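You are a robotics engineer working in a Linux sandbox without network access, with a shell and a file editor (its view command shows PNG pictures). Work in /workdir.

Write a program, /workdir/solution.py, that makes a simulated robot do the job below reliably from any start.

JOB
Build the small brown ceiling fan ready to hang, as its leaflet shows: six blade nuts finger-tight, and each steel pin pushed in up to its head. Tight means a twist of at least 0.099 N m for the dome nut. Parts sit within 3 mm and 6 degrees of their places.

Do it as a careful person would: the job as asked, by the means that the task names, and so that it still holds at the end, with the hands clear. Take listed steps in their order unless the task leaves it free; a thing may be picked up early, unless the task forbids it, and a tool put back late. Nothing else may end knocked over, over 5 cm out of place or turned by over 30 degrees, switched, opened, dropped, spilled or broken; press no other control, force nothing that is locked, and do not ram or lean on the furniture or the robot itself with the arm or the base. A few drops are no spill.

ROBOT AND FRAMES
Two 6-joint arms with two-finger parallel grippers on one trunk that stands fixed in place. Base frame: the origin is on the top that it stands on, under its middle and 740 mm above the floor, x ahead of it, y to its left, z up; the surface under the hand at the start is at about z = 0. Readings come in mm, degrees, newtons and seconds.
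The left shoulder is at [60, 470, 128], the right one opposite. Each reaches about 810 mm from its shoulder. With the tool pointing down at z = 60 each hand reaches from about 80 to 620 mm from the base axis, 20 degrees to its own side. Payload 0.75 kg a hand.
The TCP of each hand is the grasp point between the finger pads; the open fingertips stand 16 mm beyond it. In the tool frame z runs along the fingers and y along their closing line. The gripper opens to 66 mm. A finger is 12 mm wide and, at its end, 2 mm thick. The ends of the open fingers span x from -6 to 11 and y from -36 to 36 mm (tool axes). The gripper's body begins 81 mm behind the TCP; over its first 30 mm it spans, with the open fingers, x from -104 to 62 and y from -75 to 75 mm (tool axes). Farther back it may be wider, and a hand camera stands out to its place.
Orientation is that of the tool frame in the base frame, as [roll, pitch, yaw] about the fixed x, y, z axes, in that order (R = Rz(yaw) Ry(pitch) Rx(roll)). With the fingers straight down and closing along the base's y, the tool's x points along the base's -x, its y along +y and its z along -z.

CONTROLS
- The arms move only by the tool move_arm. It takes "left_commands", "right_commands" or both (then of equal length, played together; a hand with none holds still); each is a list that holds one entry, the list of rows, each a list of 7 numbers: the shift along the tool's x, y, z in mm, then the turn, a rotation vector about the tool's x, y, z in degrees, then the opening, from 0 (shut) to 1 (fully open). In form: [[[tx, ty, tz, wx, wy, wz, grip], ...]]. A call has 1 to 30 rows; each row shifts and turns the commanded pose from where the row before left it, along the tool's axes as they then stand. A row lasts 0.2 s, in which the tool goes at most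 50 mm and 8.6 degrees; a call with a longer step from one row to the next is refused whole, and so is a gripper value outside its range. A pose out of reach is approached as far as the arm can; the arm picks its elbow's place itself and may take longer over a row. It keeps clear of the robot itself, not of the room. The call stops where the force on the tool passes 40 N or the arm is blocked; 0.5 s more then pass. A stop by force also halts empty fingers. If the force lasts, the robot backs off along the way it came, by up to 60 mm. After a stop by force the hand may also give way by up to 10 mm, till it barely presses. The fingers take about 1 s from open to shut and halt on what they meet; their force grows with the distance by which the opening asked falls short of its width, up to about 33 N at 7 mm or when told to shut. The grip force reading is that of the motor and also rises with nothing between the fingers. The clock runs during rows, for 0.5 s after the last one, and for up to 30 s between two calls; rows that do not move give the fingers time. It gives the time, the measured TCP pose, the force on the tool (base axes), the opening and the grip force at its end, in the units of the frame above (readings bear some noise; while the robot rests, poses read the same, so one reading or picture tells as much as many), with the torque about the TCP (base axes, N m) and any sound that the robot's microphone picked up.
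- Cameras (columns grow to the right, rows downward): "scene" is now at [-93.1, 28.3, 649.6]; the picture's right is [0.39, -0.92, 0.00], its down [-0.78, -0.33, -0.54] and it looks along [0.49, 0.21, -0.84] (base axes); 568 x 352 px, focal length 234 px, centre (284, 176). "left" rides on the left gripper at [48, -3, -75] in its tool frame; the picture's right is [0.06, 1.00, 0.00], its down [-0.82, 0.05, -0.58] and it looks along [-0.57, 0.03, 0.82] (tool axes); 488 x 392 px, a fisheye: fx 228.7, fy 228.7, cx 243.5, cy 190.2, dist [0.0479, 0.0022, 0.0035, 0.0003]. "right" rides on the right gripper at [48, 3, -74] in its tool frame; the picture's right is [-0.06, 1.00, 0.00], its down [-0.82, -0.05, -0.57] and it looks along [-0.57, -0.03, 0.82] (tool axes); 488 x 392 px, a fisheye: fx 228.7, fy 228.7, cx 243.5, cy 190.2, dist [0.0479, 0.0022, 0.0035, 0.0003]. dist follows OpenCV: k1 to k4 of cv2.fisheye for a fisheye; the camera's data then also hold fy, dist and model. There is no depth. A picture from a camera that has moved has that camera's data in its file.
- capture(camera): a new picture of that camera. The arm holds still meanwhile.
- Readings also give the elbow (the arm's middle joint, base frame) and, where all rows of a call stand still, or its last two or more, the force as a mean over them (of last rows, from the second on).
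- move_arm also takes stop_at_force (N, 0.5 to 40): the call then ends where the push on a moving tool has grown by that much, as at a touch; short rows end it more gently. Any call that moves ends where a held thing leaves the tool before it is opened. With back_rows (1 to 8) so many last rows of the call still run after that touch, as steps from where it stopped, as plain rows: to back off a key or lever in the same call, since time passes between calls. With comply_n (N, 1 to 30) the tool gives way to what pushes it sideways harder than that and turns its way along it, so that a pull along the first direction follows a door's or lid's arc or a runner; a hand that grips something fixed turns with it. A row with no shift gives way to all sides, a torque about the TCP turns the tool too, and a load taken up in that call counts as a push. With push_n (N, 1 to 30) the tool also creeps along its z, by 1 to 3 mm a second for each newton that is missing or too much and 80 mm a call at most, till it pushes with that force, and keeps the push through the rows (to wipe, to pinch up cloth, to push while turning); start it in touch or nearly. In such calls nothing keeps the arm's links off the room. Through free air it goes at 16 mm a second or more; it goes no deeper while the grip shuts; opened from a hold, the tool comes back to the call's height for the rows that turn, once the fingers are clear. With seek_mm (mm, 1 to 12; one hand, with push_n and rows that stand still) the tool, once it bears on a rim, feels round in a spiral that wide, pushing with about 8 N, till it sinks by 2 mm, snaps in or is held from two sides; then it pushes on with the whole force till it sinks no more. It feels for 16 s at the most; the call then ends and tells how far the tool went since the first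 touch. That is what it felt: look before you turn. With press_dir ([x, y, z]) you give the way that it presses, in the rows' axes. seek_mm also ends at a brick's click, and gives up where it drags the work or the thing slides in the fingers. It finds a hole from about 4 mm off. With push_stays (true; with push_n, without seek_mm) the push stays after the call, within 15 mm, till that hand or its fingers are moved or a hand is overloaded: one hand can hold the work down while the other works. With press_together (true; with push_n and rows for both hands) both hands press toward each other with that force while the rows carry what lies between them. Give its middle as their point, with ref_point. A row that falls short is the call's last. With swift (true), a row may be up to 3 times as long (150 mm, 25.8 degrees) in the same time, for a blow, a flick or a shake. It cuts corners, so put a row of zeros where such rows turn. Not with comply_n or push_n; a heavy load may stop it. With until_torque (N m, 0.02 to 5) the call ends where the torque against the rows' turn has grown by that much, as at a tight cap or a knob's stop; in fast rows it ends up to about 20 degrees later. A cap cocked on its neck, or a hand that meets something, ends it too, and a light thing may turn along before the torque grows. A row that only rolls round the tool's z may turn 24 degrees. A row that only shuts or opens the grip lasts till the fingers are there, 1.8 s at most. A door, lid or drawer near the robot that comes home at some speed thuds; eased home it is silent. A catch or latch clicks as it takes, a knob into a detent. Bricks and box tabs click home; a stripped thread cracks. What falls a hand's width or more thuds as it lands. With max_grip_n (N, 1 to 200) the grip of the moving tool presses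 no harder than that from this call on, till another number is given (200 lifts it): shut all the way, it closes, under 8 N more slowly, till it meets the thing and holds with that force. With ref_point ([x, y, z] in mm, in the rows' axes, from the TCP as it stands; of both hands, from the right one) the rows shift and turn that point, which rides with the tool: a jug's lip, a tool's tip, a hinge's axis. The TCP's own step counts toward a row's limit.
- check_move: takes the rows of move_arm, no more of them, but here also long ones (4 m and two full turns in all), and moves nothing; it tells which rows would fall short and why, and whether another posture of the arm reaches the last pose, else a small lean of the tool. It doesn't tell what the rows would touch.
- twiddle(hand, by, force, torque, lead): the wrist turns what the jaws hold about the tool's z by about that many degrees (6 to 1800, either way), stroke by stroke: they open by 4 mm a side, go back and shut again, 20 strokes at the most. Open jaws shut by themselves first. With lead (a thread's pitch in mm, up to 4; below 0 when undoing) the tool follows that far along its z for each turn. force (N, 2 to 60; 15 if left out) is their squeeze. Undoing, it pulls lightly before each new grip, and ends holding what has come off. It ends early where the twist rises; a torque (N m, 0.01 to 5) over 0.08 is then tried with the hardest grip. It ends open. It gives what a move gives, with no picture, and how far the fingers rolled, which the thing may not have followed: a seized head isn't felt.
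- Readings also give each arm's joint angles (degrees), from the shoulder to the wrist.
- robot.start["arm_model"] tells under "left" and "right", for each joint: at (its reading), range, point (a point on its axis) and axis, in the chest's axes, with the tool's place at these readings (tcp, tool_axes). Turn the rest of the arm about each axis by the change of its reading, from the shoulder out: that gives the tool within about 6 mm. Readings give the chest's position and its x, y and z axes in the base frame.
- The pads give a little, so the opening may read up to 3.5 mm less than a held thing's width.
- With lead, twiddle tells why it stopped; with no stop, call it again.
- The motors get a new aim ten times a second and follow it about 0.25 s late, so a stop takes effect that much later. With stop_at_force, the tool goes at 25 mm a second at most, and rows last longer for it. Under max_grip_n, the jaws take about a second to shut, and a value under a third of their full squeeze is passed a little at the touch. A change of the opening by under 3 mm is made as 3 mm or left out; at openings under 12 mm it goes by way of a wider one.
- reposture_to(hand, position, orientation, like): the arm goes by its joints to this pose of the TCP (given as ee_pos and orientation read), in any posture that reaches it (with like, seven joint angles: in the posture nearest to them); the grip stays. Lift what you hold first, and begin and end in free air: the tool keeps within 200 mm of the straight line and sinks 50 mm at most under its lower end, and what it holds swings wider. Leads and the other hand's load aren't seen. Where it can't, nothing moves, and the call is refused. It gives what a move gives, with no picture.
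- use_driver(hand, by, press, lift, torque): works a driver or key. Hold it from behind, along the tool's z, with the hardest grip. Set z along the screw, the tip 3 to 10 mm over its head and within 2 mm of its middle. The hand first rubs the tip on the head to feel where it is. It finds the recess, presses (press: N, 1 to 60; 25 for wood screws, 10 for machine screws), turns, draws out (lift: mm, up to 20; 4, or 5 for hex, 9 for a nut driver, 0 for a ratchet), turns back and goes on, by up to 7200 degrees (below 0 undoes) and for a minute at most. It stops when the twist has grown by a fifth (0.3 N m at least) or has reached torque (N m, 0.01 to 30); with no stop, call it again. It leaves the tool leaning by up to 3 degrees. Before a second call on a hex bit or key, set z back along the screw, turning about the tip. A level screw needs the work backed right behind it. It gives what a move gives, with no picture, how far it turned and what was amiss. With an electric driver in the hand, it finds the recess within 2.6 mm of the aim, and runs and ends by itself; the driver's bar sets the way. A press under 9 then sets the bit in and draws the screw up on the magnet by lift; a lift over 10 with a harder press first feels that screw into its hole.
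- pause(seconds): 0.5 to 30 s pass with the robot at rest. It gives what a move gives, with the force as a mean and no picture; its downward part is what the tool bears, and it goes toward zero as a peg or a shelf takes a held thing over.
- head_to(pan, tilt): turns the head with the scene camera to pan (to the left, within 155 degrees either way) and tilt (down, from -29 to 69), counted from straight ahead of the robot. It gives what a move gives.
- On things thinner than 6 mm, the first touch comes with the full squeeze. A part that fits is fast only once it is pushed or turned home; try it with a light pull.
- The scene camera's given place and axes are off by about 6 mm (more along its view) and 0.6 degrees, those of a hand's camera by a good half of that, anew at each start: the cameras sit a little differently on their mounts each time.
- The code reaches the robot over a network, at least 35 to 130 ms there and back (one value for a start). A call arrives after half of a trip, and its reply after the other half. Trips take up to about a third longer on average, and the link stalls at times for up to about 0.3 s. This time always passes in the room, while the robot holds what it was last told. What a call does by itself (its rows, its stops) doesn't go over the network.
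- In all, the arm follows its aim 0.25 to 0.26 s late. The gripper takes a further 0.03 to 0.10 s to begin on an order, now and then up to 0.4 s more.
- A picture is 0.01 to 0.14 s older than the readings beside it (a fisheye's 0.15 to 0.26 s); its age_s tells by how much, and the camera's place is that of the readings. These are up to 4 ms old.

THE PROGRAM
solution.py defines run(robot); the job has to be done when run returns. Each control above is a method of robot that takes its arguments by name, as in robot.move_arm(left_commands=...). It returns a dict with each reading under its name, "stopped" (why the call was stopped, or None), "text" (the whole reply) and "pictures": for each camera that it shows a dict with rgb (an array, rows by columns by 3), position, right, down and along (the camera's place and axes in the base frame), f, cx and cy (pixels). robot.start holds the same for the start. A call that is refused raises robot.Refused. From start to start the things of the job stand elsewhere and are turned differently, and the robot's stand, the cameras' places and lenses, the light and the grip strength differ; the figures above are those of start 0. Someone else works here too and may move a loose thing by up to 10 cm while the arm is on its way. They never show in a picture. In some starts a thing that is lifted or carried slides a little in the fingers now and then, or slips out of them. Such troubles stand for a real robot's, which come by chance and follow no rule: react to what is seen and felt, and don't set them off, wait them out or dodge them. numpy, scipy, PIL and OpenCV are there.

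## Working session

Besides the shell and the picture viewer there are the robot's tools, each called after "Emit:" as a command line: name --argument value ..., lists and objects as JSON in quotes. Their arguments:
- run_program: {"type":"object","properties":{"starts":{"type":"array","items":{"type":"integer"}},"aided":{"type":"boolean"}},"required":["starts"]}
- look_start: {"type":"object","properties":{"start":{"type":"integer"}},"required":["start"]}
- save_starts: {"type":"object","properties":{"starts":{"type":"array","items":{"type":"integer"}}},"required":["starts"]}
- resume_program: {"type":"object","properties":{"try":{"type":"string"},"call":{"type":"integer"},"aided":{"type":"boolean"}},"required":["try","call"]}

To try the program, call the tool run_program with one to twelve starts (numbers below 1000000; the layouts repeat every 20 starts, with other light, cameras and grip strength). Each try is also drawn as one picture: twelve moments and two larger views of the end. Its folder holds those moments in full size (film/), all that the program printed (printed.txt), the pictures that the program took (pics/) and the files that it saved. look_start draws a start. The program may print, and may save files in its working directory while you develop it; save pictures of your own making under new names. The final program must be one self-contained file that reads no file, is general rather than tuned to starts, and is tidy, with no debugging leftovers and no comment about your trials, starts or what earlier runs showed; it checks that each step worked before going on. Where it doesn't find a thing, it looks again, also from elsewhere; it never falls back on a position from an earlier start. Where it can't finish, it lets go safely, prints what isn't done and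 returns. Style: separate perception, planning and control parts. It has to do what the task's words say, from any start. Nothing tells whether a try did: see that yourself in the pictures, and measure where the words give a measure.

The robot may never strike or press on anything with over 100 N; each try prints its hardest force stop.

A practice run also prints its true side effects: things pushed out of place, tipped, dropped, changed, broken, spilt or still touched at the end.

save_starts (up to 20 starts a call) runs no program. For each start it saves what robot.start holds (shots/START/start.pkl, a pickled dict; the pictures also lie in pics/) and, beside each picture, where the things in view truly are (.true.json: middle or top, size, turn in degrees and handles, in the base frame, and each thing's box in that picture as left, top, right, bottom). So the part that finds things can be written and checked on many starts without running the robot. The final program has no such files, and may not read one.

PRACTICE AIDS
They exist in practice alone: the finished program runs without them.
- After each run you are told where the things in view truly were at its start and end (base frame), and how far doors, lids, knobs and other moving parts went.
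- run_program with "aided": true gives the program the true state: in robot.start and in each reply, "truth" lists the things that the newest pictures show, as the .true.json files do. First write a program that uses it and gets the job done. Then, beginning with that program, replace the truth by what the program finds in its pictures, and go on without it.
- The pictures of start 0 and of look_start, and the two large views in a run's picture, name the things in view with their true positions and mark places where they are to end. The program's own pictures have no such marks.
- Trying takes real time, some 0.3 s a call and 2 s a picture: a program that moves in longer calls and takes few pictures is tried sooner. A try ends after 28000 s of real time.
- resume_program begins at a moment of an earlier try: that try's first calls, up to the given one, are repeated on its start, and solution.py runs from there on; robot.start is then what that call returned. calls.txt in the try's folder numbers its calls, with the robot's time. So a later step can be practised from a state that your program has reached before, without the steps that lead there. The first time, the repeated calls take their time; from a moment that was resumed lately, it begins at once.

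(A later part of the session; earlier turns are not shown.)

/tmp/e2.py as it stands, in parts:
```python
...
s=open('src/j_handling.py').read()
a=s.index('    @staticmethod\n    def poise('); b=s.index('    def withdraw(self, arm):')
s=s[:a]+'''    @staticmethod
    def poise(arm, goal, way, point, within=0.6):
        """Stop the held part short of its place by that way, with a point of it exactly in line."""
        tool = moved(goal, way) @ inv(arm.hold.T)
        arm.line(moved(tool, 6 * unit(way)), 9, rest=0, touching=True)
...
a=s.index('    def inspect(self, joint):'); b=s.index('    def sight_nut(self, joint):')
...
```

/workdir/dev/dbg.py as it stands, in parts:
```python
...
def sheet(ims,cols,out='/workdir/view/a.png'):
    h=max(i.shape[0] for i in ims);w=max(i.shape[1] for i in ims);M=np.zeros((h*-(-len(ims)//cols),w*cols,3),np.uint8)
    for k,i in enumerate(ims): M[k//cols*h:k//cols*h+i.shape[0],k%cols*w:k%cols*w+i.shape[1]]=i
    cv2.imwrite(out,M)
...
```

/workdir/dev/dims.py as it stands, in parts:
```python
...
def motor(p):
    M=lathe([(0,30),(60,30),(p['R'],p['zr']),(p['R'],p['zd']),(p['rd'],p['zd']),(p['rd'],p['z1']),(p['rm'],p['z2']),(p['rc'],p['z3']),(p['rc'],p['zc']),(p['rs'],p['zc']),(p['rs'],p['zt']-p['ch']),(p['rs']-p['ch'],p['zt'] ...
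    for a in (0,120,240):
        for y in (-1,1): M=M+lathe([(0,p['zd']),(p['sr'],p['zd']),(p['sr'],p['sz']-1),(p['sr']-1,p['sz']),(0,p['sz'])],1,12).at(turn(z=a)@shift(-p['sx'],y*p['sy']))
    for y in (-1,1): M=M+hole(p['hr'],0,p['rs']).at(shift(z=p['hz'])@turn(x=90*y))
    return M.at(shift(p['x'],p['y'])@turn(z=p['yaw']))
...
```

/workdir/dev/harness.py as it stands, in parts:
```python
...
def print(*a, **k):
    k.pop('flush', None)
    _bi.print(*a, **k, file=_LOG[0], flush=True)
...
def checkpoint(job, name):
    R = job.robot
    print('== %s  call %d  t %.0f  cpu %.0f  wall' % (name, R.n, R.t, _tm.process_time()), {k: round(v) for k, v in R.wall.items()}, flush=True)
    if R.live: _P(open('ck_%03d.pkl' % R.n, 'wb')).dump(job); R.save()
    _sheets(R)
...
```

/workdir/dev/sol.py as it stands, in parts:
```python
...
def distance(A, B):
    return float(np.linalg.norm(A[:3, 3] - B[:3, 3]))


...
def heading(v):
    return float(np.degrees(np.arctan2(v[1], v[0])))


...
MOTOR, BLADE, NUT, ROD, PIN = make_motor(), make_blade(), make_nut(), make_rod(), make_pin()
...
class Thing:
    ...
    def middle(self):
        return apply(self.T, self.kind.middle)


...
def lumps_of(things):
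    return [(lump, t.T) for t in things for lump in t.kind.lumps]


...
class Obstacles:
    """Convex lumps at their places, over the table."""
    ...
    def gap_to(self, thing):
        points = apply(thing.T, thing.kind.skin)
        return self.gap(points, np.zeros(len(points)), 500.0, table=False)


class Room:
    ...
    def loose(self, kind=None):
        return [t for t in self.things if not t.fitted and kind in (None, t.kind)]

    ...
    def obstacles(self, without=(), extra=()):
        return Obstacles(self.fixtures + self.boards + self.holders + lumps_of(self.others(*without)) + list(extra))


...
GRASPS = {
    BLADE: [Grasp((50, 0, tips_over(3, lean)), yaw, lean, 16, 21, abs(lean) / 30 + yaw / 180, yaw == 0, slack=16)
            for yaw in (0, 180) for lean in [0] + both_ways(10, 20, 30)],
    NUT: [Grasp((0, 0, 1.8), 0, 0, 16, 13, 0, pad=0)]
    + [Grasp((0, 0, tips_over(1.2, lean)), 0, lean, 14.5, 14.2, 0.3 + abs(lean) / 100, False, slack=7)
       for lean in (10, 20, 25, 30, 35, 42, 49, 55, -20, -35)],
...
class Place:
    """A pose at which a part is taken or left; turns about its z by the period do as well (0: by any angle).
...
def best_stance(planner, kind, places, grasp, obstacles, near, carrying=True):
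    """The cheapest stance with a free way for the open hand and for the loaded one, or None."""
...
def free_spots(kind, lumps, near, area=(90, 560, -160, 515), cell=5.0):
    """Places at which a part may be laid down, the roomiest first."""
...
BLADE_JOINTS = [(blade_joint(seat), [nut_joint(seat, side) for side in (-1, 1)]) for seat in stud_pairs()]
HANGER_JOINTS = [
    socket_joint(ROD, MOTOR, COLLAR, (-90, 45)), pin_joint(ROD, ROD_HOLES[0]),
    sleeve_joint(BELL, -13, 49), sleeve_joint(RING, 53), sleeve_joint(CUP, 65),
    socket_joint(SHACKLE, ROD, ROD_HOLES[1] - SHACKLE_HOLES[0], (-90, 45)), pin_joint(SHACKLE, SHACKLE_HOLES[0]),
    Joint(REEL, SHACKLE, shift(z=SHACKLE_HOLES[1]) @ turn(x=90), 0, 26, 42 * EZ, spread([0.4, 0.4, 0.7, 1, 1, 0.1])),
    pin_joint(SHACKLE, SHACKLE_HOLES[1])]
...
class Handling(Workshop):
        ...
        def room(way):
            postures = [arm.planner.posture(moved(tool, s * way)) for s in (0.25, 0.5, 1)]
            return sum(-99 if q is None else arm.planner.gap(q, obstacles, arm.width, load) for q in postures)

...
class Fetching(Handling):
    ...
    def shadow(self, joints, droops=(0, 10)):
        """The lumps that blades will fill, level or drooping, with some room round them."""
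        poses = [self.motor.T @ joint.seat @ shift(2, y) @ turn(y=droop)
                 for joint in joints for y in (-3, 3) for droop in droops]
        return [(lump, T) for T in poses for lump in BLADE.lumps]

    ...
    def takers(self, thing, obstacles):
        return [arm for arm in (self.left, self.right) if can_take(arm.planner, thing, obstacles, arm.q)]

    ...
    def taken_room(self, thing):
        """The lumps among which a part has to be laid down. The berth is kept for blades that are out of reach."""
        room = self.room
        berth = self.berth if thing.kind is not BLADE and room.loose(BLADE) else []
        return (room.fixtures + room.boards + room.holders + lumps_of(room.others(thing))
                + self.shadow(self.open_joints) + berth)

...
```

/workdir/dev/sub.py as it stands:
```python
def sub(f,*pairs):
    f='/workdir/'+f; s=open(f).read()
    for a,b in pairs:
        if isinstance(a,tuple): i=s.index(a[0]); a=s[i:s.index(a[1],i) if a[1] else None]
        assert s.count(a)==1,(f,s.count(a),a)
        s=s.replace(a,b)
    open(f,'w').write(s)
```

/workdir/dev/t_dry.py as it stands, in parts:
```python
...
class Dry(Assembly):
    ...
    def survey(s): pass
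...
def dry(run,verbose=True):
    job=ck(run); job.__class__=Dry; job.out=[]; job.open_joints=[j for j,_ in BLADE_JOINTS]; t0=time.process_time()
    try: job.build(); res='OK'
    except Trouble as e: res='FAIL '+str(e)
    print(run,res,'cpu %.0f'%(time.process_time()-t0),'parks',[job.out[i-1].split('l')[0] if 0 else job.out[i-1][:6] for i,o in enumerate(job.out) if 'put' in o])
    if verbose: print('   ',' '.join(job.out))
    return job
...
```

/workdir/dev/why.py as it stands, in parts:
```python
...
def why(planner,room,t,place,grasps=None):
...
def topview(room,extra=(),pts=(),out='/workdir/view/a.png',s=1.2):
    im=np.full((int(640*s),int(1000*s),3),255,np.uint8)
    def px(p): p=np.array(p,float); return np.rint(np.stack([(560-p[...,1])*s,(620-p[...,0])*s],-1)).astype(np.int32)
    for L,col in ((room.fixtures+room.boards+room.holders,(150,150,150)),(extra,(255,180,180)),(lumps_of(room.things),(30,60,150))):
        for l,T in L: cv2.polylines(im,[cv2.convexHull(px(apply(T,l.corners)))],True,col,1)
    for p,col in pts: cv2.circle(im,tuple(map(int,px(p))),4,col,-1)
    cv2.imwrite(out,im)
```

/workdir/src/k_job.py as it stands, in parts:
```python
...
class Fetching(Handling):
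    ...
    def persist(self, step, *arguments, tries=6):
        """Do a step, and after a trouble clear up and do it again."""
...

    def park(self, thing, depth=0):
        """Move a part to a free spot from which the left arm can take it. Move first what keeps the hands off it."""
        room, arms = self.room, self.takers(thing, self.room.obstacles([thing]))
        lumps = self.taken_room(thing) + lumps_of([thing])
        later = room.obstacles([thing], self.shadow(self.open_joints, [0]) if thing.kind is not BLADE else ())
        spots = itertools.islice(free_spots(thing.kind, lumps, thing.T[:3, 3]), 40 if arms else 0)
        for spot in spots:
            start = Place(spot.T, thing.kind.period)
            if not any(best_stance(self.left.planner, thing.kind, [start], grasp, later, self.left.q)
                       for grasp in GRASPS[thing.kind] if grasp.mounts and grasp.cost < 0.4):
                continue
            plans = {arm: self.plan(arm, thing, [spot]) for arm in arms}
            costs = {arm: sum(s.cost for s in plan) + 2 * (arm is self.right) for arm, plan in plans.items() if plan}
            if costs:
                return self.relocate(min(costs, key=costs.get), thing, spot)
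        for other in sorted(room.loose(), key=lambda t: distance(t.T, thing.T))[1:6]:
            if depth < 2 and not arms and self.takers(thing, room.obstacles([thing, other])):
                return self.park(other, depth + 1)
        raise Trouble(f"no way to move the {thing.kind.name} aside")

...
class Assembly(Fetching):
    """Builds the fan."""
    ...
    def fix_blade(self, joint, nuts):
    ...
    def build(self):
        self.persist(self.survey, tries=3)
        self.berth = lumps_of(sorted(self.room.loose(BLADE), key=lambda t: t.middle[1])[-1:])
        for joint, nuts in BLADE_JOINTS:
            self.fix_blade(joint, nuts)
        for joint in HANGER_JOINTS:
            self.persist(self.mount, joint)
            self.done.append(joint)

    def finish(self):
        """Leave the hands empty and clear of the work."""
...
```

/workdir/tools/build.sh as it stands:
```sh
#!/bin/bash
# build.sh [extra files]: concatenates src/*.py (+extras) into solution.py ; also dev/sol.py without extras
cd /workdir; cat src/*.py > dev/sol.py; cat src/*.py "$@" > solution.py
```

```bash
cd /workdir; export OPENBLAS_NUM_THREADS=1; cat > /tmp/w.py <<'EOF'
import sys; sys.argv=['x']
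exec(open('/workdir/dev/t_dry.py').read().split("if __name__")[0])
ims=[]
for run in ('025_start4','024_start6'):
    job=dry(run,False); room=job.room
    for b in room.loose(BLADE):
        print(b.middle, heading(b.T[:3,0]), 'takers',[a.side for a in job.takers(b,room.obstacles([b]))])
        why(job.right.planner,room,b,Place(b.T,360),[g for g in GRASPS[BLADE] if g.cost<0.1 or 0.9<g.cost<1.1])
    b=min(room.loose(BLADE),key=lambda t: np.linalg.norm(t.middle - job.left.chain.shoulder))
    spots=list(itertools.islice(free_spots(BLADE,job.taken_room(b)+lumps_of([b]),b.T[:3,3]),40)); print([(s.T[:2,3].round(),round(heading(s.T[:3,0]))) for s in spots][:12])
    topview(room,job.shadow(job.open_joints),[(s.T[:3,3],(0,150,0)) for s in spots],'/tmp/t.png',0.7); ims.append(cv2.imread('/tmp/t.png'))
sheet(ims,2)
EOF
timeout 200 python /tmp/w.py 2>&1 | cut -c1-260
```

```text
025_start4 FAIL no way to move the blade aside cpu 22 parks ['l:bell', 'r:nut(', 'l:trim', 'l:reel']
[ 310.59 -231.41    8.25] 8.930895149035399 takers ['right']
blade (50, 0, np.float64(3.0)) lean 0 ['h0: ok|ok|ok|ok']
blade (50, 0, np.float64(5.6)) lean 30 ['h9: ok|ok|ok|ok']
blade (50, 0, np.float64(5.6)) lean 30 ['h-171: ok|ok|ok|ok']
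blade (50, 0, np.float64(3.0)) lean 0 ['h0: ok|ok|ok|ok']
[]
024_start6 FAIL no way to move the blade aside cpu 21 parks ['l:bell', 'r:nut(', 'r:nut(']
[ 377.34 -113.78    8.25] -0.6087066265345505 takers ['right']
blade (50, 0, np.float64(3.0)) lean 0 ['h0: ok|ok|ok|ok']
blade (50, 0, np.float64(5.6)) lean 30 ['h-1: ok|ok|ok|ok']
blade (50, 0, np.float64(5.6)) lean 30 ['h179: ok|ok|ok|ok']
blade (50, 0, np.float64(3.0)) lean 0 ['h0: ok|ok|ok|ok']
[ 437.   -258.97    8.25] 14.773307187740707 takers ['right']
blade (50, 0, np.float64(3.0)) lean 0 ['h0: ok|ok|ok|ok']
blade (50, 0, np.float64(5.6)) lean 30 ['h15: ok|ok|ok|ok']
blade (50, 0, np.float64(5.6)) lean 30 ['h-165: ok|ok|ok|ok']
blade (50, 0, np.float64(3.0)) lean 0 ['h0: ok|ok|ok|ok']
[]
```

View /workdir/view/a.png

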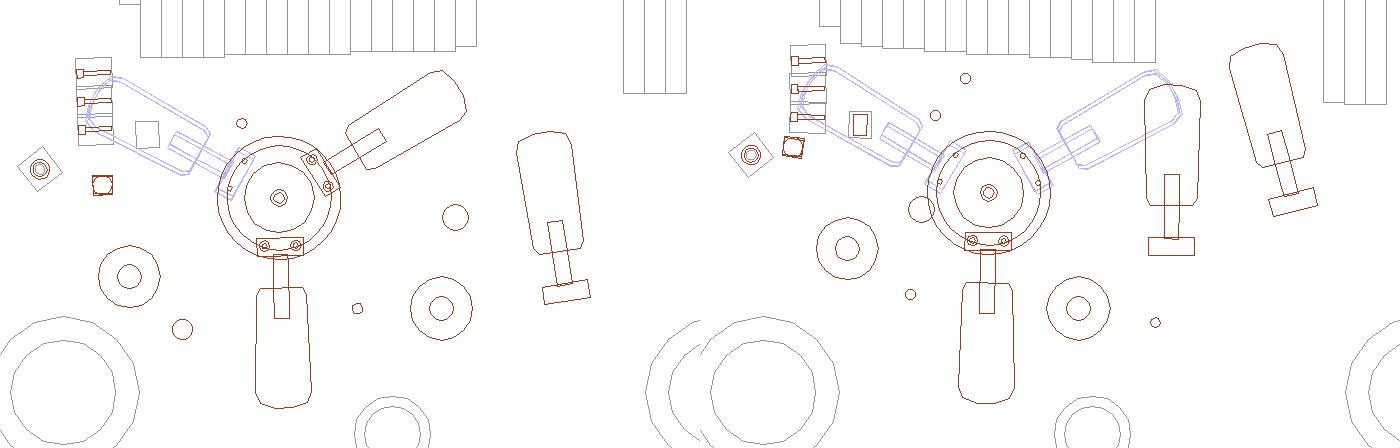

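```bash
cd /workdir; python - <<'EOF'
exec(open('dev/sub.py').read())
sub('src/k_job.py',
('''        lumps = self.taken_room(thing) + lumps_of([thing])
''','''        lumps = self.taken_room(thing) + lumps_of([thing] if thing.kind is not BLADE else [])
'''),
('''            start = Place(spot.T, thing.kind.period)
            if not any(best_stance(self.left.planner, thing.kind, [start], grasp, later, self.left.q)
                       for grasp in GRASPS[thing.kind] if grasp.mounts and grasp.cost < 0.4):
                continue
''','''            if not self.handy(thing.kind, spot, later):
                continue
'''),
('''        for other in sorted(room.loose(), key=lambda t: distance(t.T, thing.T))[1:6]:
            if depth < 2 and not arms and self.takers(thing, room.obstacles([thing, other])):
                return self.park(other, depth + 1)
''','''        others = sorted((t for t in room.loose() if t is not thing), key=lambda t: distance(t.T, thing.T))
        for rank, other in enumerate(others if depth < 2 else []):
            if arms:
                hinders = thing.kind is BLADE and other.kind is not BLADE and Obstacles(self.berth).gap_to(other) < 12
            else:
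                hinders = rank < 5 and self.takers(thing, room.obstacles([thing, other]))
            if hinders:
                return self.park(other, depth + 1)
'''),
('''    def park(self, thing, depth=0):''','''    def handy(self, kind, spot, obstacles):
        """Whether the left hand could take a part from a spot in a good grasp for mounting it."""
        return any(best_stance(self.left.planner, kind, [Place(spot.T, kind.period)], grasp, obstacles, self.left.q)
                   for grasp in GRASPS[kind] if grasp.mounts and grasp.cost < 0.4)

    def choose_berth(self):
        """Pick the spot at which the right hand can lay a blade down for the left one."""
        room, fan = self.room, self.shadow(self.open_joints)
        lumps = room.fixtures + room.boards + room.holders + lumps_of([self.motor]) + fan
        spots = free_spots(BLADE, lumps, self.motor.T[:3, 3] * (0.5, 0, 0))
        spot = next((s for s in itertools.islice(spots, 20) if self.handy(BLADE, s, Obstacles(lumps))), None)
        self.berth = [(lump, spot.T) for lump in BLADE.lumps] if spot else room.fixtures

    def park(self, thing, depth=0):'''),
('''        self.berth = lumps_of(sorted(self.room.loose(BLADE), key=lambda t: t.middle[1])[-1:])
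''','''        self.choose_berth()
'''))
sub('dev/t_dry.py',("print(run,res,","print(run,res,'berth',job.berth[0][1][:2,3],round(heading(job.berth[0][1][:3,0])),"))
EOF
tools/build.sh; export OPENBLAS_NUM_THREADS=1; (timeout 400 python dev/t_dry.py q 4 14  > /tmp/d1.txt 2>&1 & timeout 400 python dev/t_dry.py q 6 15 > /tmp/d2.txt 2>&1; wait); cut -c1-330 /tmp/d1.txt /tmp/d2.txt
```

```text
025_start4 OK berth [140. -80.] 0 cpu 50 parks ['l:bell', 'l:nut(', 'l:trim', 'l:reel', 'r:blad', 'l:nut(']
025_start14 OK berth [170. 270.] 50 cpu 48 parks ['r:nut(', 'r:blad', 'l:reel', 'r:blad', 'l:nut(', 'l:nut(']
024_start6 OK berth [150.  10.] -25 cpu 42 parks ['l:bell', 'r:nut(', 'r:nut(', 'r:blad', 'l:reel', 'r:blad', 'l:trim']
025_start15 OK berth [150.   0.] -25 cpu 75 parks ['l:bell', 'l:nut(', 'r:blad', 'l:shac', 'l:reel', 'r:blad', 'l:shac', 'l:nut(', 'l:nut(', 'l:trim']
```

```bash
cd /workdir; python - <<'EOF'
exec(open('dev/sub.py').read())
sub('src/k_job.py',
('''        spots = free_spots(BLADE, lumps, self.motor.T[:3, 3] * (0.5, 0, 0))
        spot = next((s for s in itertools.islice(spots, 20) if self.handy(BLADE, s, Obstacles(lumps))), None)
        self.berth = [(lump, spot.T) for lump in BLADE.lumps] if spot else room.fixtures
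''','''        right, obstacles, self.berth = self.right, Obstacles(lumps), room.fixtures
        for spot in itertools.islice(free_spots(BLADE, lumps, self.motor.T[:3, 3] * (0.5, 0, 0)), 30):
            if (best_stance(right.planner, BLADE, [spot], GRASPS[BLADE][0], obstacles, right.q)
                    and self.handy(BLADE, spot, obstacles)):
                self.berth = [(lump, spot.T) for lump in BLADE.lumps]
                return
'''))
EOF
cat > dev/x_split.py <<'EOF'

LIMIT = 1700
def experiment(R, job):
    job = Assembly(R)
    job.survey(); job.choose_berth()
    checkpoint(job, 'surveyed')
    if int(_os.getcwd().split('start')[-1]) % 2:
        job.open_joints = []
        for joint in HANGER_JOINTS: job.persist(job.mount, joint, tries=3)
    else:
        job.fix_blade(*BLADE_JOINTS[0])
        job.persist(job.clear_for, BLADE_JOINTS[1][0], tries=3)
        job.persist(job.mount, BLADE_JOINTS[1][0], tries=3)
    job.finish()
EOF
cat > tools/watch.sh <<'EOF'
#!/bin/bash
# logs the process list once, a minute after the start
sleep 60; ps -eo pid,user,etimes,pcpu,rss,args --sort=-pcpu | head -25 | cut -c1-200 > /tmp/ps.txt
EOF
chmod +x tools/watch.sh; tools/build.sh dev/harness.py dev/x_split.py; python -c "import solution"; export OPENBLAS_NUM_THREADS=1
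(setsid nohup tools/watch.sh >/dev/null 2>&1 &) ; (setsid nohup nice -n 19 timeout 1500 python dev/t_dry.py q 0 1 2 3 4 5 6 7 8 9 10 11 12 13 14 15 16 17 18 19 > /tmp/dry.txt 2>&1 &)
```

```text
(no output)
```

Emit:
run_program --starts '[20,21,23,25,26,27,28,29]' --aided true

```text
start 20: the program ran to its end; ended at 596 s after 309 calls; force stops 0; side effects: none; picture: runs/029_start20/film.png
truly, at the start (base frame, mm): short fan blade middle [310.0, -4.0, 8.0], turned -1.0 degrees; short fan blade middle [344.0, -115.0, 8.0], turned 2.0 degrees; short fan blade middle [482.0, -231.0, 8.0], turned -1.0 degrees; down rod middle [385.0, 490.0, 105.0], turned -90.0 degrees; steel pin middle [440.0, 410.0, 15.0], turned -177.0 degrees; bell canopy middle [220.0, 323.0, 33.0], turned -90.0 degrees; trim ring middle [355.0, 342.0, 6.0], turned -76.0 degrees; cup canopy middle [261.0, 456.0, 27.0], turned -79.0 degrees; shackle middle [380.0, 401.0, 31.0], turned -59.0 degrees; steel pin middle [480.0, 410.0, 15.0], turned -3.0 degrees; rubber reel middle [430.0, 335.0, 23.0], turned 0.0 degrees; steel pin middle [520.0, 410.0, 15.0], turned -177.0 degrees; dome nut middle [393.0, 209.0, 8.0], turned -83.0 degrees; dome nut middle [468.0, 296.0, 8.0], turned -92.0 degrees; dome nut middle [497.0, 230.0, 8.0], turned -88.0 degrees; dome nut middle [474.0, 196.0, 8.0], turned -126.0 degrees
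truly, at the end (base frame, mm): short fan blade middle [156.0, 158.0, 80.0], turned 177.0 degrees; short fan blade middle [417.0, -7.0, 66.0], turned -62.0 degrees; short fan blade middle [482.0, -231.0, 8.0], turned -1.0 degrees; down rod middle [385.0, 490.0, 105.0], turned -90.0 degrees; steel pin middle [440.0, 410.0, 15.0], turned -177.0 degrees; bell canopy middle [220.0, 323.0, 33.0], turned -90.0 degrees; trim ring middle [355.0, 342.0, 6.0], turned -76.0 degrees; cup canopy middle [261.0, 456.0, 27.0], turned -79.0 degrees; shackle middle [380.0, 401.0, 31.0], turned -59.0 degrees; steel pin middle [480.0, 410.0, 15.0], turned -3.0 degrees; rubber reel middle [430.0, 335.0, 23.0], turned 0.0 degrees; steel pin middle [520.0, 410.0, 15.0], turned -177.0 degrees; dome nut middle [266.0, 175.0, 86.0], turned 46.0 degrees; dome nut middle [265.0, 131.0, 86.0], turned 163.0 degrees; dome nut middle [474.0, 196.0, 8.0], turned -126.0 degrees; dome nut middle [483.0, 114.0, 8.0], turned -89.0 degrees

start 21: the program ran to its end; ended at 1056 s after 743 calls; force stops 0; side effects: sf pin is still touched; picture: runs/029_start21/film.png
truly, at the start (base frame, mm): short fan blade middle [360.0, -13.0, 8.0], turned 1.0 degrees; short fan blade middle [338.0, -114.0, 8.0], turned 1.0 degrees; short fan blade middle [296.0, -265.0, 8.0], turned 18.0 degrees; down rod middle [385.0, 490.0, 105.0], turned -90.0 degrees; steel pin middle [440.0, 410.0, 15.0], turned -177.0 degrees; bell canopy middle [238.0, 309.0, 33.0], turned -82.0 degrees; trim ring middle [333.0, 309.0, 6.0], turned -95.0 degrees; cup canopy middle [255.0, 439.0, 27.0], turned -62.0 degrees; shackle middle [395.0, 433.0, 31.0], turned -86.0 degrees; steel pin middle [480.0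, 410.0, 15.0], turned -3.0 degrees; rubber reel middle [430.0, 335.0, 23.0], turned 0.0 degrees; steel pin middle [520.0, 410.0, 15.0], turned -177.0 degrees; dome nut middle [460.0, 275.0, 8.0], turned -62.0 degrees; dome nut middle [417.0, 200.0, 8.0], turned -54.0 degrees; dome nut middle [435.0, 166.0, 8.0], turned -117.0 degrees; dome nut middle [477.0, 240.0, 8.0], turned -77.0 degrees
truly, at the end (base frame, mm): short fan blade middle [360.0, -13.0, 8.0], turned 1.0 degrees; short fan blade middle [338.0, -114.0, 8.0], turned 1.0 degrees; short fan blade middle [296.0, -265.0, 8.0], turned 18.0 degrees; down rod middle [336.0, 147.0, 205.0], turned -90.0 degrees; steel pin middle [336.0, 146.0, 286.0], turned -170.0 degrees; bell canopy middle [335.0, 149.0, 132.0], turned -22.0 degrees; trim ring middle [336.0, 148.0, 170.0], turned -112.0 degrees; cup canopy middle [336.0, 146.0, 203.0], turned -62.0 degrees; shackle middle [337.0, 142.0, 303.0], turned -89.0 degrees; rubber reel middle [337.0, 142.0, 321.0], turned -39.0 degrees; steel pin middle [335.0, 180.0, 306.0], turned -72.0 degrees; dome nut middle [460.0, 275.0, 8.0], turned -62.0 degrees; dome nut middle [417.0, 200.0, 8.0], turned -54.0 degrees; dome nut middle [435.0, 166.0, 8.0], turned -117.0 degrees; dome nut middle [477.0, 240.0, 8.0], turned -77.0 degrees; dome nut middle [405.0, 93.0, 8.0], turned -53.0 degrees
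ine 67, in call
    return self._answer()
           ~~~~~~~~~~~~^^
    nap()
    ~~~^^
       ~~~~~~~~~~~~~^^^^^^^^^^^^^^^^^^^^
<run_path>.Overtime

start 23: the program ran to its end; ended at 814 s after 525 calls; force stops 0; side effects: none; picture: runs/029_start23/film.png
truly, at the start (base frame, mm): short fan blade middle [389.0, -6.0, 8.0], turned 4.0 degrees; short fan blade middle [370.0, -112.0, 8.0], turned 0.0 degrees; short fan blade middle [259.0, -248.0, 8.0], turned -19.0 degrees; down rod middle [385.0, 490.0, 105.0], turned -90.0 degrees; steel pin middle [440.0, 410.0, 15.0], turned -177.0 degrees; bell canopy middle [183.0, 267.0, 33.0], turned -96.0 degrees; trim ring middle [378.0, 256.0, 6.0], turned -91.0 degrees; cup canopy middle [297.0, 397.0, 27.0], turned -100.0 degrees; shackle middle [384.0, 418.0, 31.0], turned -75.0 degrees; steel pin middle [480.0, 410.0, 15.0], turned -3.0 degrees; rubber reel middle [430.0, 335.0, 23.0], turned 0.0 degrees; steel pin middle [520.0, 410.0, 15.0], turned -177.0 degrees; dome nut middle [388.0, 365.0, 8.0], turned -109.0 degrees; dome nut middle [499.0, 325.0, 8.0], turned -104.0 degrees; dome nut middle [501.0, 261.0, 8.0], turned -100.0 degrees; dome nut middle [451.0, 140.0, 8.0], turned -123.0 degrees
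truly, at the end (base frame, mm): short fan blade middle [389.0, -6.0, 8.0], turned 4.0 degrees; short fan blade middle [370.0, -112.0, 8.0], turned 0.0 degrees; short fan blade middle [259.0, -248.0, 8.0], turned -19.0 degrees; down rod middle [335.0, 150.0, 205.0], turned -90.0 degrees; bell canopy middle [335.0, 150.0, 131.0], turned -21.0 degrees; trim ring middle [335.0, 149.0, 170.0], turned -62.0 degrees; cup canopy middle [335.0, 150.0, 203.0], turned -82.0 degrees; shackle middle [335.0, 150.0, 303.0], turned -88.0 degrees; steel pin middle [335.0, 152.0, 285.0], turned 2.0 degrees; rubber reel middle [335.0, 149.0, 321.0], turned 2.0 degrees; steel pin middle [336.0, 150.0, 320.0], turned 2.0 degrees; dome nut middle [388.0, 365.0, 8.0], turned -109.0 degrees; dome nut middle [499.0, 325.0, 8.0], turned -104.0 degrees; dome nut middle [501.0, 261.0, 8.0], turned -100.0 degrees; dome nut middle [451.0, 140.0, 8.0], turned -123.0 degrees; dome nut middle [446.0, 193.0, 8.0], turned -78.0 degrees

start 25: the program ran to its end; ended at 481 s after 301 calls; force stops 0; side effects: none; picture: runs/029_start25/film.png
truly, at the start (base frame, mm): short fan blade middle [371.0, -7.0, 8.0], turned 1.0 degrees; short fan blade middle [363.0, -109.0, 8.0], turned 2.0 degrees; short fan blade middle [465.0, -213.0, 8.0], turned 1.0 degrees; down rod middle [385.0, 490.0, 105.0], turned -90.0 degrees; steel pin middle [440.0, 410.0, 15.0], turned -177.0 degrees; bell canopy middle [282.0, 322.0, 33.0], turned -109.0 degrees; trim ring middle [377.0, 342.0, 6.0], turned -85.0 degrees; cup canopy middle [276.0, 450.0, 27.0], turned -96.0 degrees; shackle middle [375.0, 399.0, 31.0], turned -109.0 degrees; steel pin middle [480.0, 410.0, 15.0],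 turned -3.0 degrees; rubber reel middle [430.0, 335.0, 23.0], turned 0.0 degrees; steel pin middle [520.0, 410.0, 15.0], turned -177.0 degrees; dome nut middle [434.0, 234.0, 8.0], turned -60.0 degrees; dome nut middle [459.0, 277.0, 8.0], turned -62.0 degrees; dome nut middle [449.0, 142.0, 8.0], turned -63.0 degrees; dome nut middle [497.0, 252.0, 8.0], turned -62.0 degrees
truly, at the end (base frame, mm): short fan blade middle [371.0, -7.0, 8.0], turned 1.0 degrees; short fan blade middle [363.0, -109.0, 8.0], turned 2.0 degrees; short fan blade middle [465.0, -213.0, 8.0], turned 1.0 degrees; down rod middle [335.0, 150.0, 205.0], turned -90.0 degrees; bell canopy middle [335.0, 150.0, 131.0], turned -48.0 degrees; trim ring middle [335.0, 150.0, 170.0], turned -113.0 degrees; cup canopy middle [335.0, 150.0, 203.0], turned 170.0 degrees; shackle middle [402.0, 435.0, 14.0], turned 71.0 degrees; steel pin middle [480.0, 410.0, 15.0], turned -3.0 degrees; rubber reel middle [430.0, 335.0, 23.0], turned 0.0 degrees; steel pin middle [520.0, 410.0, 15.0], turned -177.0 degrees; dome nut middle [459.0, 277.0, 8.0], turned -62.0 degrees; dome nut middle [449.0, 142.0, 8.0], turned -63.0 degrees; dome nut middle [497.0, 252.0, 8.0], turned -62.0 degrees; dome nut middle [500.0, 159.0, 8.0], turned -129.0 degrees; dome nut middle [429.0, 99.0, 8.0], turned -89.0 degrees
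py", line 2798, in experiment
    for joint in HANGER_JOINTS: job.persist(job.mount, joint, tries=3)
                                ~~~~~~~~~~~^^^^^^^^^^^^^^^^^^^^^^^^^^^
  File "solution.py", line 2178, in persist
    raise Trouble(str(trouble))
<run_path>.Trouble: the shackle is not where it was

start 26: the program ran to its end; ended at 157 s after 82 calls; force stops 0; side effects: none; picture: runs/029_start26/film.png
truly, at the start (base frame, mm): short fan blade middle [384.0, -7.0, 8.0], turned 3.0 degrees; short fan blade middle [370.0, -112.0, 8.0], turned 0.0 degrees; short fan blade middle [432.0, -257.0, 8.0], turned 15.0 degrees; down rod middle [385.0, 490.0, 105.0], turned -90.0 degrees; steel pin middle [440.0, 410.0, 15.0], turned -177.0 degrees; bell canopy middle [165.0, 216.0, 33.0], turned -61.0 degrees; trim ring middle [310.0, 246.0, 6.0], turned -80.0 degrees; cup canopy middle [253.0, 351.0, 27.0], turned -75.0 degrees; shackle middle [396.0, 430.0, 31.0], turned -97.0 degrees; steel pin middle [480.0, 410.0, 15.0], turned -3.0 degrees; rubber reel middle [430.0, 335.0, 23.0], turned 0.0 degrees; steel pin middle [520.0, 410.0, 15.0], turned -177.0 degrees; dome nut middle [444.0, 227.0, 8.0], turned -58.0 degrees; dome nut middle [480.0, 250.0, 8.0], turned -107.0 degrees; dome nut middle [430.0, 94.0, 8.0], turned -110.0 degrees; dome nut middle [441.0, 269.0, 8.0], turned -96.0 degrees
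truly, at the end (base frame, mm): short fan blade middle [384.0, -7.0, 8.0], turned 3.0 degrees; short fan blade middle [370.0, -112.0, 8.0], turned 0.0 degrees; short fan blade middle [432.0, -257.0, 8.0], turned 15.0 degrees; down rod middle [385.0, 490.0, 105.0], turned -90.0 degrees; steel pin middle [440.0, 410.0, 15.0], turned -177.0 degrees; bell canopy middle [169.0, 31.0, 33.0], turned -136.0 degrees; trim ring middle [310.0, 246.0, 6.0], turned -80.0 degrees; cup canopy middle [253.0, 351.0, 27.0], turned -75.0 degrees; shackle middle [396.0, 430.0, 31.0], turned -97.0 degrees; steel pin middle [480.0, 410.0, 15.0], turned -3.0 degrees; rubber reel middle [430.0, 335.0, 23.0], turned 0.0 degrees; steel pin middle [520.0, 410.0, 15.0], turned -177.0 degrees; dome nut middle [444.0, 227.0, 8.0], turned -58.0 degrees; dome nut middle [480.0, 250.0, 8.0], turned -107.0 degrees; dome nut middle [430.0, 94.0, 8.0], turned -110.0 degrees; dome nut middle [396.0, 92.0, 8.0], turned -66.0 degrees
E_JOINTS[0])
    ~~~~~~~~~~~~~^^^^^^^^^^^^^^^^^^
  File "solution.py", line 2568, in fix_blade
    self.persist(self.clear_for, joint)
    ~~~~~~~~~~~~^^^^^^^^^^^^^^^^^^^^^^^
  File "solution.py", line 2178, in persist
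    raise Trouble(str(trouble))
<run_path>.Trouble: no way to move the nut aside

start 27: the program ran to its end; ended at 846 s after 588 calls; force stops 0; side effects: none; picture: runs/029_start27/film.png
truly, at the start (base frame, mm): short fan blade middle [314.0, 3.0, 8.0], turned 0.0 degrees; short fan blade middle [378.0, -105.0, 8.0], turned -5.0 degrees; short fan blade middle [304.0, -234.0, 8.0], turned -1.0 degrees; down rod middle [385.0, 490.0, 105.0], turned -90.0 degrees; steel pin middle [440.0, 410.0, 15.0], turned -177.0 degrees; bell canopy middle [217.0, 335.0, 33.0], turned -90.0 degrees; trim ring middle [423.0, 251.0, 6.0], turned -116.0 degrees; cup canopy middle [233.0, 468.0, 27.0], turned -98.0 degrees; shackle middle [372.0, 410.0, 31.0], turned -94.0 degrees; steel pin middle [480.0, 410.0, 15.0], turned -3.0 degrees; rubber reel middle [430.0, 335.0, 23.0], turned 0.0 degrees; steel pin middle [520.0, 410.0, 15.0], turned -177.0 degrees; dome nut middle [451.0, 197.0, 8.0], turned -117.0 degrees; dome nut middle [449.0, 141.0, 8.0], turned -56.0 degrees; dome nut middle [500.0, 217.0, 8.0], turned -75.0 degrees; dome nut middle [454.0, 78.0, 8.0], turned -59.0 degrees
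truly, at the end (base frame, mm): short fan blade middle [314.0, 3.0, 8.0], turned 0.0 degrees; short fan blade middle [378.0, -105.0, 8.0], turned -5.0 degrees; short fan blade middle [304.0, -234.0, 8.0], turned -1.0 degrees; down rod middle [335.0, 149.0, 205.0], turned -98.0 degrees; bell canopy middle [335.0, 150.0, 131.0], turned -1.0 degrees; trim ring middle [335.0, 149.0, 170.0], turned -128.0 degrees; cup canopy middle [335.0, 149.0, 203.0], turned 127.0 degrees; shackle middle [335.0, 150.0, 303.0], turned -104.0 degrees; steel pin middle [338.0, 163.0, 285.0], turned 2.0 degrees; rubber reel middle [430.0, 335.0, 23.0], turned 1.0 degrees; steel pin middle [520.0, 410.0, 15.0], turned -177.0 degrees; dome nut middle [451.0, 197.0, 8.0], turned -117.0 degrees; dome nut middle [449.0, 141.0, 8.0], turned -56.0 degrees; dome nut middle [500.0, 217.0, 8.0], turned -75.0 degrees; dome nut middle [454.0, 78.0, 8.0], turned -59.0 degrees; dome nut middle [487.0, -8.0, 8.0], turned -61.0 degrees
ine 2798, in experiment
    for joint in HANGER_JOINTS: job.persist(job.mount, joint, tries=3)
                                ~~~~~~~~~~~^^^^^^^^^^^^^^^^^^^^^^^^^^^
  File "solution.py", line 2178, in persist
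    raise Trouble(str(trouble))
<run_path>.Trouble: the pin does not go in up to its head

start 28: the program ran to its end; ended at 666 s after 384 calls; force stops 1, the hardest at 46 N; side effects: none; picture: runs/029_start28/film.png
truly, at the start (base frame, mm): short fan blade middle [245.0, -1.0, 8.0], turned 3.0 degrees; short fan blade middle [367.0, -111.0, 8.0], turned -1.0 degrees; short fan blade middle [325.0, -243.0, 8.0], turned -18.0 degrees; down rod middle [385.0, 490.0, 105.0], turned -90.0 degrees; steel pin middle [440.0, 410.0, 15.0], turned -177.0 degrees; bell canopy middle [208.0, 316.0, 33.0], turned -87.0 degrees; trim ring middle [321.0, 277.0, 6.0], turned -68.0 degrees; cup canopy middle [253.0, 448.0, 27.0], turned -91.0 degrees; shackle middle [370.0, 405.0, 31.0], turned -110.0 degrees; steel pin middle [480.0, 410.0, 15.0], turned -3.0 degrees; rubber reel middle [430.0, 335.0, 23.0], turned 0.0 degrees; steel pin middle [520.0, 410.0, 15.0], turned -177.0 degrees; dome nut middle [460.0, 261.0, 8.0], turned -115.0 degrees; dome nut middle [444.0, 162.0, 8.0], turned -83.0 degrees; dome nut middle [425.0, 211.0, 8.0], turned -68.0 degrees; dome nut middle [419.0, 82.0, 8.0], turned -55.0 degrees
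truly, at the end (base frame, mm): short fan blade middle [157.0, 152.0, 80.0], turned 179.0 degrees; short fan blade middle [424.0, -4.0, 67.0], turned -60.0 degrees; short fan blade middle [325.0, -243.0, 8.0], turned -18.0 degrees; down rod middle [385.0, 490.0, 105.0], turned -90.0 degrees; bell canopy middle [208.0, 316.0, 33.0], turned -87.0 degrees; trim ring middle [321.0, 277.0, 6.0], turned -68.0 degrees; cup canopy middle [253.0, 448.0, 27.0], turned -91.0 degrees; shackle middle [370.0, 405.0, 31.0], turned -110.0 degrees; rubber reel middle [430.0, 335.0, 23.0], turned 0.0 degrees; dome nut middle [471.0, 99.0, 8.0], turned -69.0 degrees; dome nut middle [156.0, -99.0, 8.0], turned -90.0 degrees; red lead middle [295.0, -522.0, 3.0]; black lead middle [295.0, -400.0, 3.0]; red plug middle [402.0, -494.0, 6.0], turned -90.0 degrees; black plug middle [402.0, -428.0, 6.0], turned -90.0 degrees; red plug middle [402.0, -550.0, 6.0], turned -90.0 degrees

start 29: the program ran to its end; ended at 563 s after 366 calls; force stops 0; side effects: none; picture: runs/029_start29/film.png
truly, at the start (base frame, mm): short fan blade middle [274.0, -12.0, 8.0], turned 1.0 degrees; short fan blade middle [370.0, -112.0, 8.0], turned 0.0 degrees; short fan blade middle [313.0, -257.0, 8.0], turned -8.0 degrees; down rod middle [385.0, 490.0, 105.0], turned -90.0 degrees; steel pin middle [440.0, 410.0, 15.0], turned -177.0 degrees; bell canopy middle [287.0, 318.0, 33.0], turned -81.0 degrees; trim ring middle [387.0, 241.0, 6.0], turned -96.0 degrees; cup canopy middle [286.0, 470.0, 27.0], turned -101.0 degrees; shackle middle [455.0, 292.0, 31.0], turned -85.0 degrees; steel pin middle [480.0, 410.0, 15.0], turned -3.0 degrees; rubber reel middle [430.0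, 335.0, 23.0], turned 0.0 degrees; steel pin middle [520.0, 410.0, 15.0], turned -177.0 degrees; dome nut middle [530.0, 334.0, 8.0], turned -108.0 degrees; dome nut middle [448.0, 216.0, 8.0], turned -82.0 degrees; dome nut middle [496.0, 209.0, 8.0], turned -86.0 degrees; dome nut middle [450.0, 138.0, 8.0], turned -122.0 degrees
truly, at the end (base frame, mm): short fan blade middle [274.0, -12.0, 8.0], turned 1.0 degrees; short fan blade middle [370.0, -112.0, 8.0], turned 0.0 degrees; short fan blade middle [313.0, -257.0, 8.0], turned -8.0 degrees; down rod middle [335.0, 150.0, 205.0], turned -87.0 degrees; bell canopy middle [335.0, 150.0, 131.0], turned -38.0 degrees; trim ring middle [335.0, 150.0, 170.0], turned -124.0 degrees; cup canopy middle [335.0, 150.0, 203.0], turned -118.0 degrees; shackle middle [335.0, 150.0, 303.0], turned -91.0 degrees; steel pin middle [335.0, 150.0, 285.0], turned -179.0 degrees; rubber reel middle [335.0, 150.0, 321.0], turned 0.0 degrees; steel pin middle [516.0, 486.0, 5.0], turned -155.0 degrees; dome nut middle [530.0, 334.0, 8.0], turned -108.0 degrees; dome nut middle [448.0, 216.0, 8.0], turned -82.0 degrees; dome nut middle [496.0, 209.0, 8.0], turned -86.0 degrees; dome nut middle [450.0, 138.0, 8.0], turned -122.0 degrees; dome nut middle [465.0, 73.0, 8.0], turned -108.0 degrees
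ion.py", line 2798, in experiment
    for joint in HANGER_JOINTS: job.persist(job.mount, joint, tries=3)
                                ~~~~~~~~~~~^^^^^^^^^^^^^^^^^^^^^^^^^^^
  File "solution.py", line 2178, in persist
    raise Trouble(str(trouble))
<run_path>.Trouble: the pin is not where it was
```

```bash
cd /workdir; ls; ls runs | tail -12; cat /tmp/dry.txt | tail -40; head -c 1500 /tmp/ps.txt; ps aux | head -30; wc -l src/*.py
```

```text
dbg_048.jpg
dbg_078.jpg
dbg_204.jpg
dbg_333.jpg
dev
pics
runs
shots
solution.py
src
start0
tools
view
028_start0
028_start3
028_start5
028_start7
029_start20
029_start21
029_start23
029_start25
029_start26
029_start27
029_start28
029_start29
bash: line 259: setsid: command not found
USER       PID %CPU %MEM    VSZ   RSS TTY      STAT START   TIME COMMAND
root         1  0.2  0.3  67416 14452 ?        S<Ll Dec23   2:14 /process_api --firecracker-init --addr 0.0.0.0:2024 --max-ws-buffer-size 32768 --block-local-connections --log-vsock-port 5002 --control-vsock-port 5001 --listen-vsock-port 2024 --tcp-readiness-only --auth-required
root         2  0.0  0.0      0     0 ?        S    Dec23   0:00 [kthreadd]
root         3  0.0  0.0      0     0 ?        S    Dec23   0:00 [pool_workqueue_release]
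root         4  0.0  0.0      0     0 ?        I<   Dec23   0:00 [kworker/R-rcu_gp]
root         5  0.0  0.0      0     0 ?        I<   Dec23   0:00 [kworker/R-sync_wq]
root         6  0.0  0.0      0     0 ?        I<   Dec23   0:00 [kworker/R-kvfree_rcu_reclaim]
root         7  0.0  0.0      0     0 ?        I<   Dec23   0:00 [kworker/R-slub_flushwq]
root         8  0.0  0.0      0     0 ?        I<   Dec23   0:00 [kworker/R-netns]
root        10  0.0  0.0      0     0 ?        I<   Dec23   0:00 [kworker/0:0H-kblockd]
root        13  0.0  0.0      0     0 ?        I<   Dec23   0:00 [kworker/R-mm_percpu_wq]
root        14  0.0  0.0      0     0 ?        S    Dec23   0:00 [ksoftirqd/0]
root        15  0.0  0.0      0     0 ?        I    Dec23   0:03 [rcu_preempt]
root        16  0.0  0.0      0     0 ?        S    Dec23   0:00 [rcu_exp_par_gp_kthread_worker/0]
root        17  0.0  0.0      0     0 ?        S    Dec23   0:00 [rcu_exp_gp_kthread_worker]
root        18  0.0  0.0      0     0 ?        S    Dec23   0:00 [migration/0]
root        19  0.0  0.0      0     0 ?        I<   Dec23   0:00 [kworker/R-vmap_drain]
root        20  0.0  0.0      0     0 ?        I<   Dec23   0:00 [kworker/R-vmap_drain_helpers]
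root        21  0.0  0.0      0     0 ?        S    Dec23   0:00 [cpuhp/0]
root        22  0.0  0.0      0     0 ?        S    Dec23   0:00 [cpuhp/1]
root        23  0.0  0.0      0     0 ?        S    Dec23   0:00 [migration/1]
root        24  0.0  0.0      0     0 ?        S    Dec23   0:00 [ksoftirqd/1]
root        26  0.0  0.0      0     0 ?        I<   Dec23   0:00 [kworker/1:0H-kblockd]
root        27  0.0  0.0      0     0 ?        S    Dec23   0:00 [kdevtmpfs]
root        28  0.0  0.0      0     0 ?        I<   Dec23   0:00 [kworker/R-inet_frag_wq]
root        29  0.0  0.0      0     0 ?        I    Dec23   0:00 [rcu_tasks_kthread]
root        30  0.0  0.0      0     0 ?        I    Dec23   0:00 [rcu_tasks_rude_kthread]
root        31  0.0  0.0      0     0 ?        I<   Dec23   0:00 [kworker/R-cgroup_pidlist_destroy]
root        32  0.0  0.0      0     0 ?        S    Dec23   0:00 [kauditd]
root        33  0.0  0.0      0     0 ?        S<   Dec23   0:00 [pr/ttyS0]
   234 src/a_geometry.py
   167 src/b_parts.py
   328 src/c_vision.py
   189 src/d_chain.py
   182 src/e_scene.py
   176 src/f_planning.py
   222 src/g_grasps.py
   209 src/h_control.py
   157 src/i_survey.py
   284 src/j_handling.py
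   456 src/k_job.py
  2604 totalhead: cannot open '/tmp/ps.txt' for reading: No such file or directory
```

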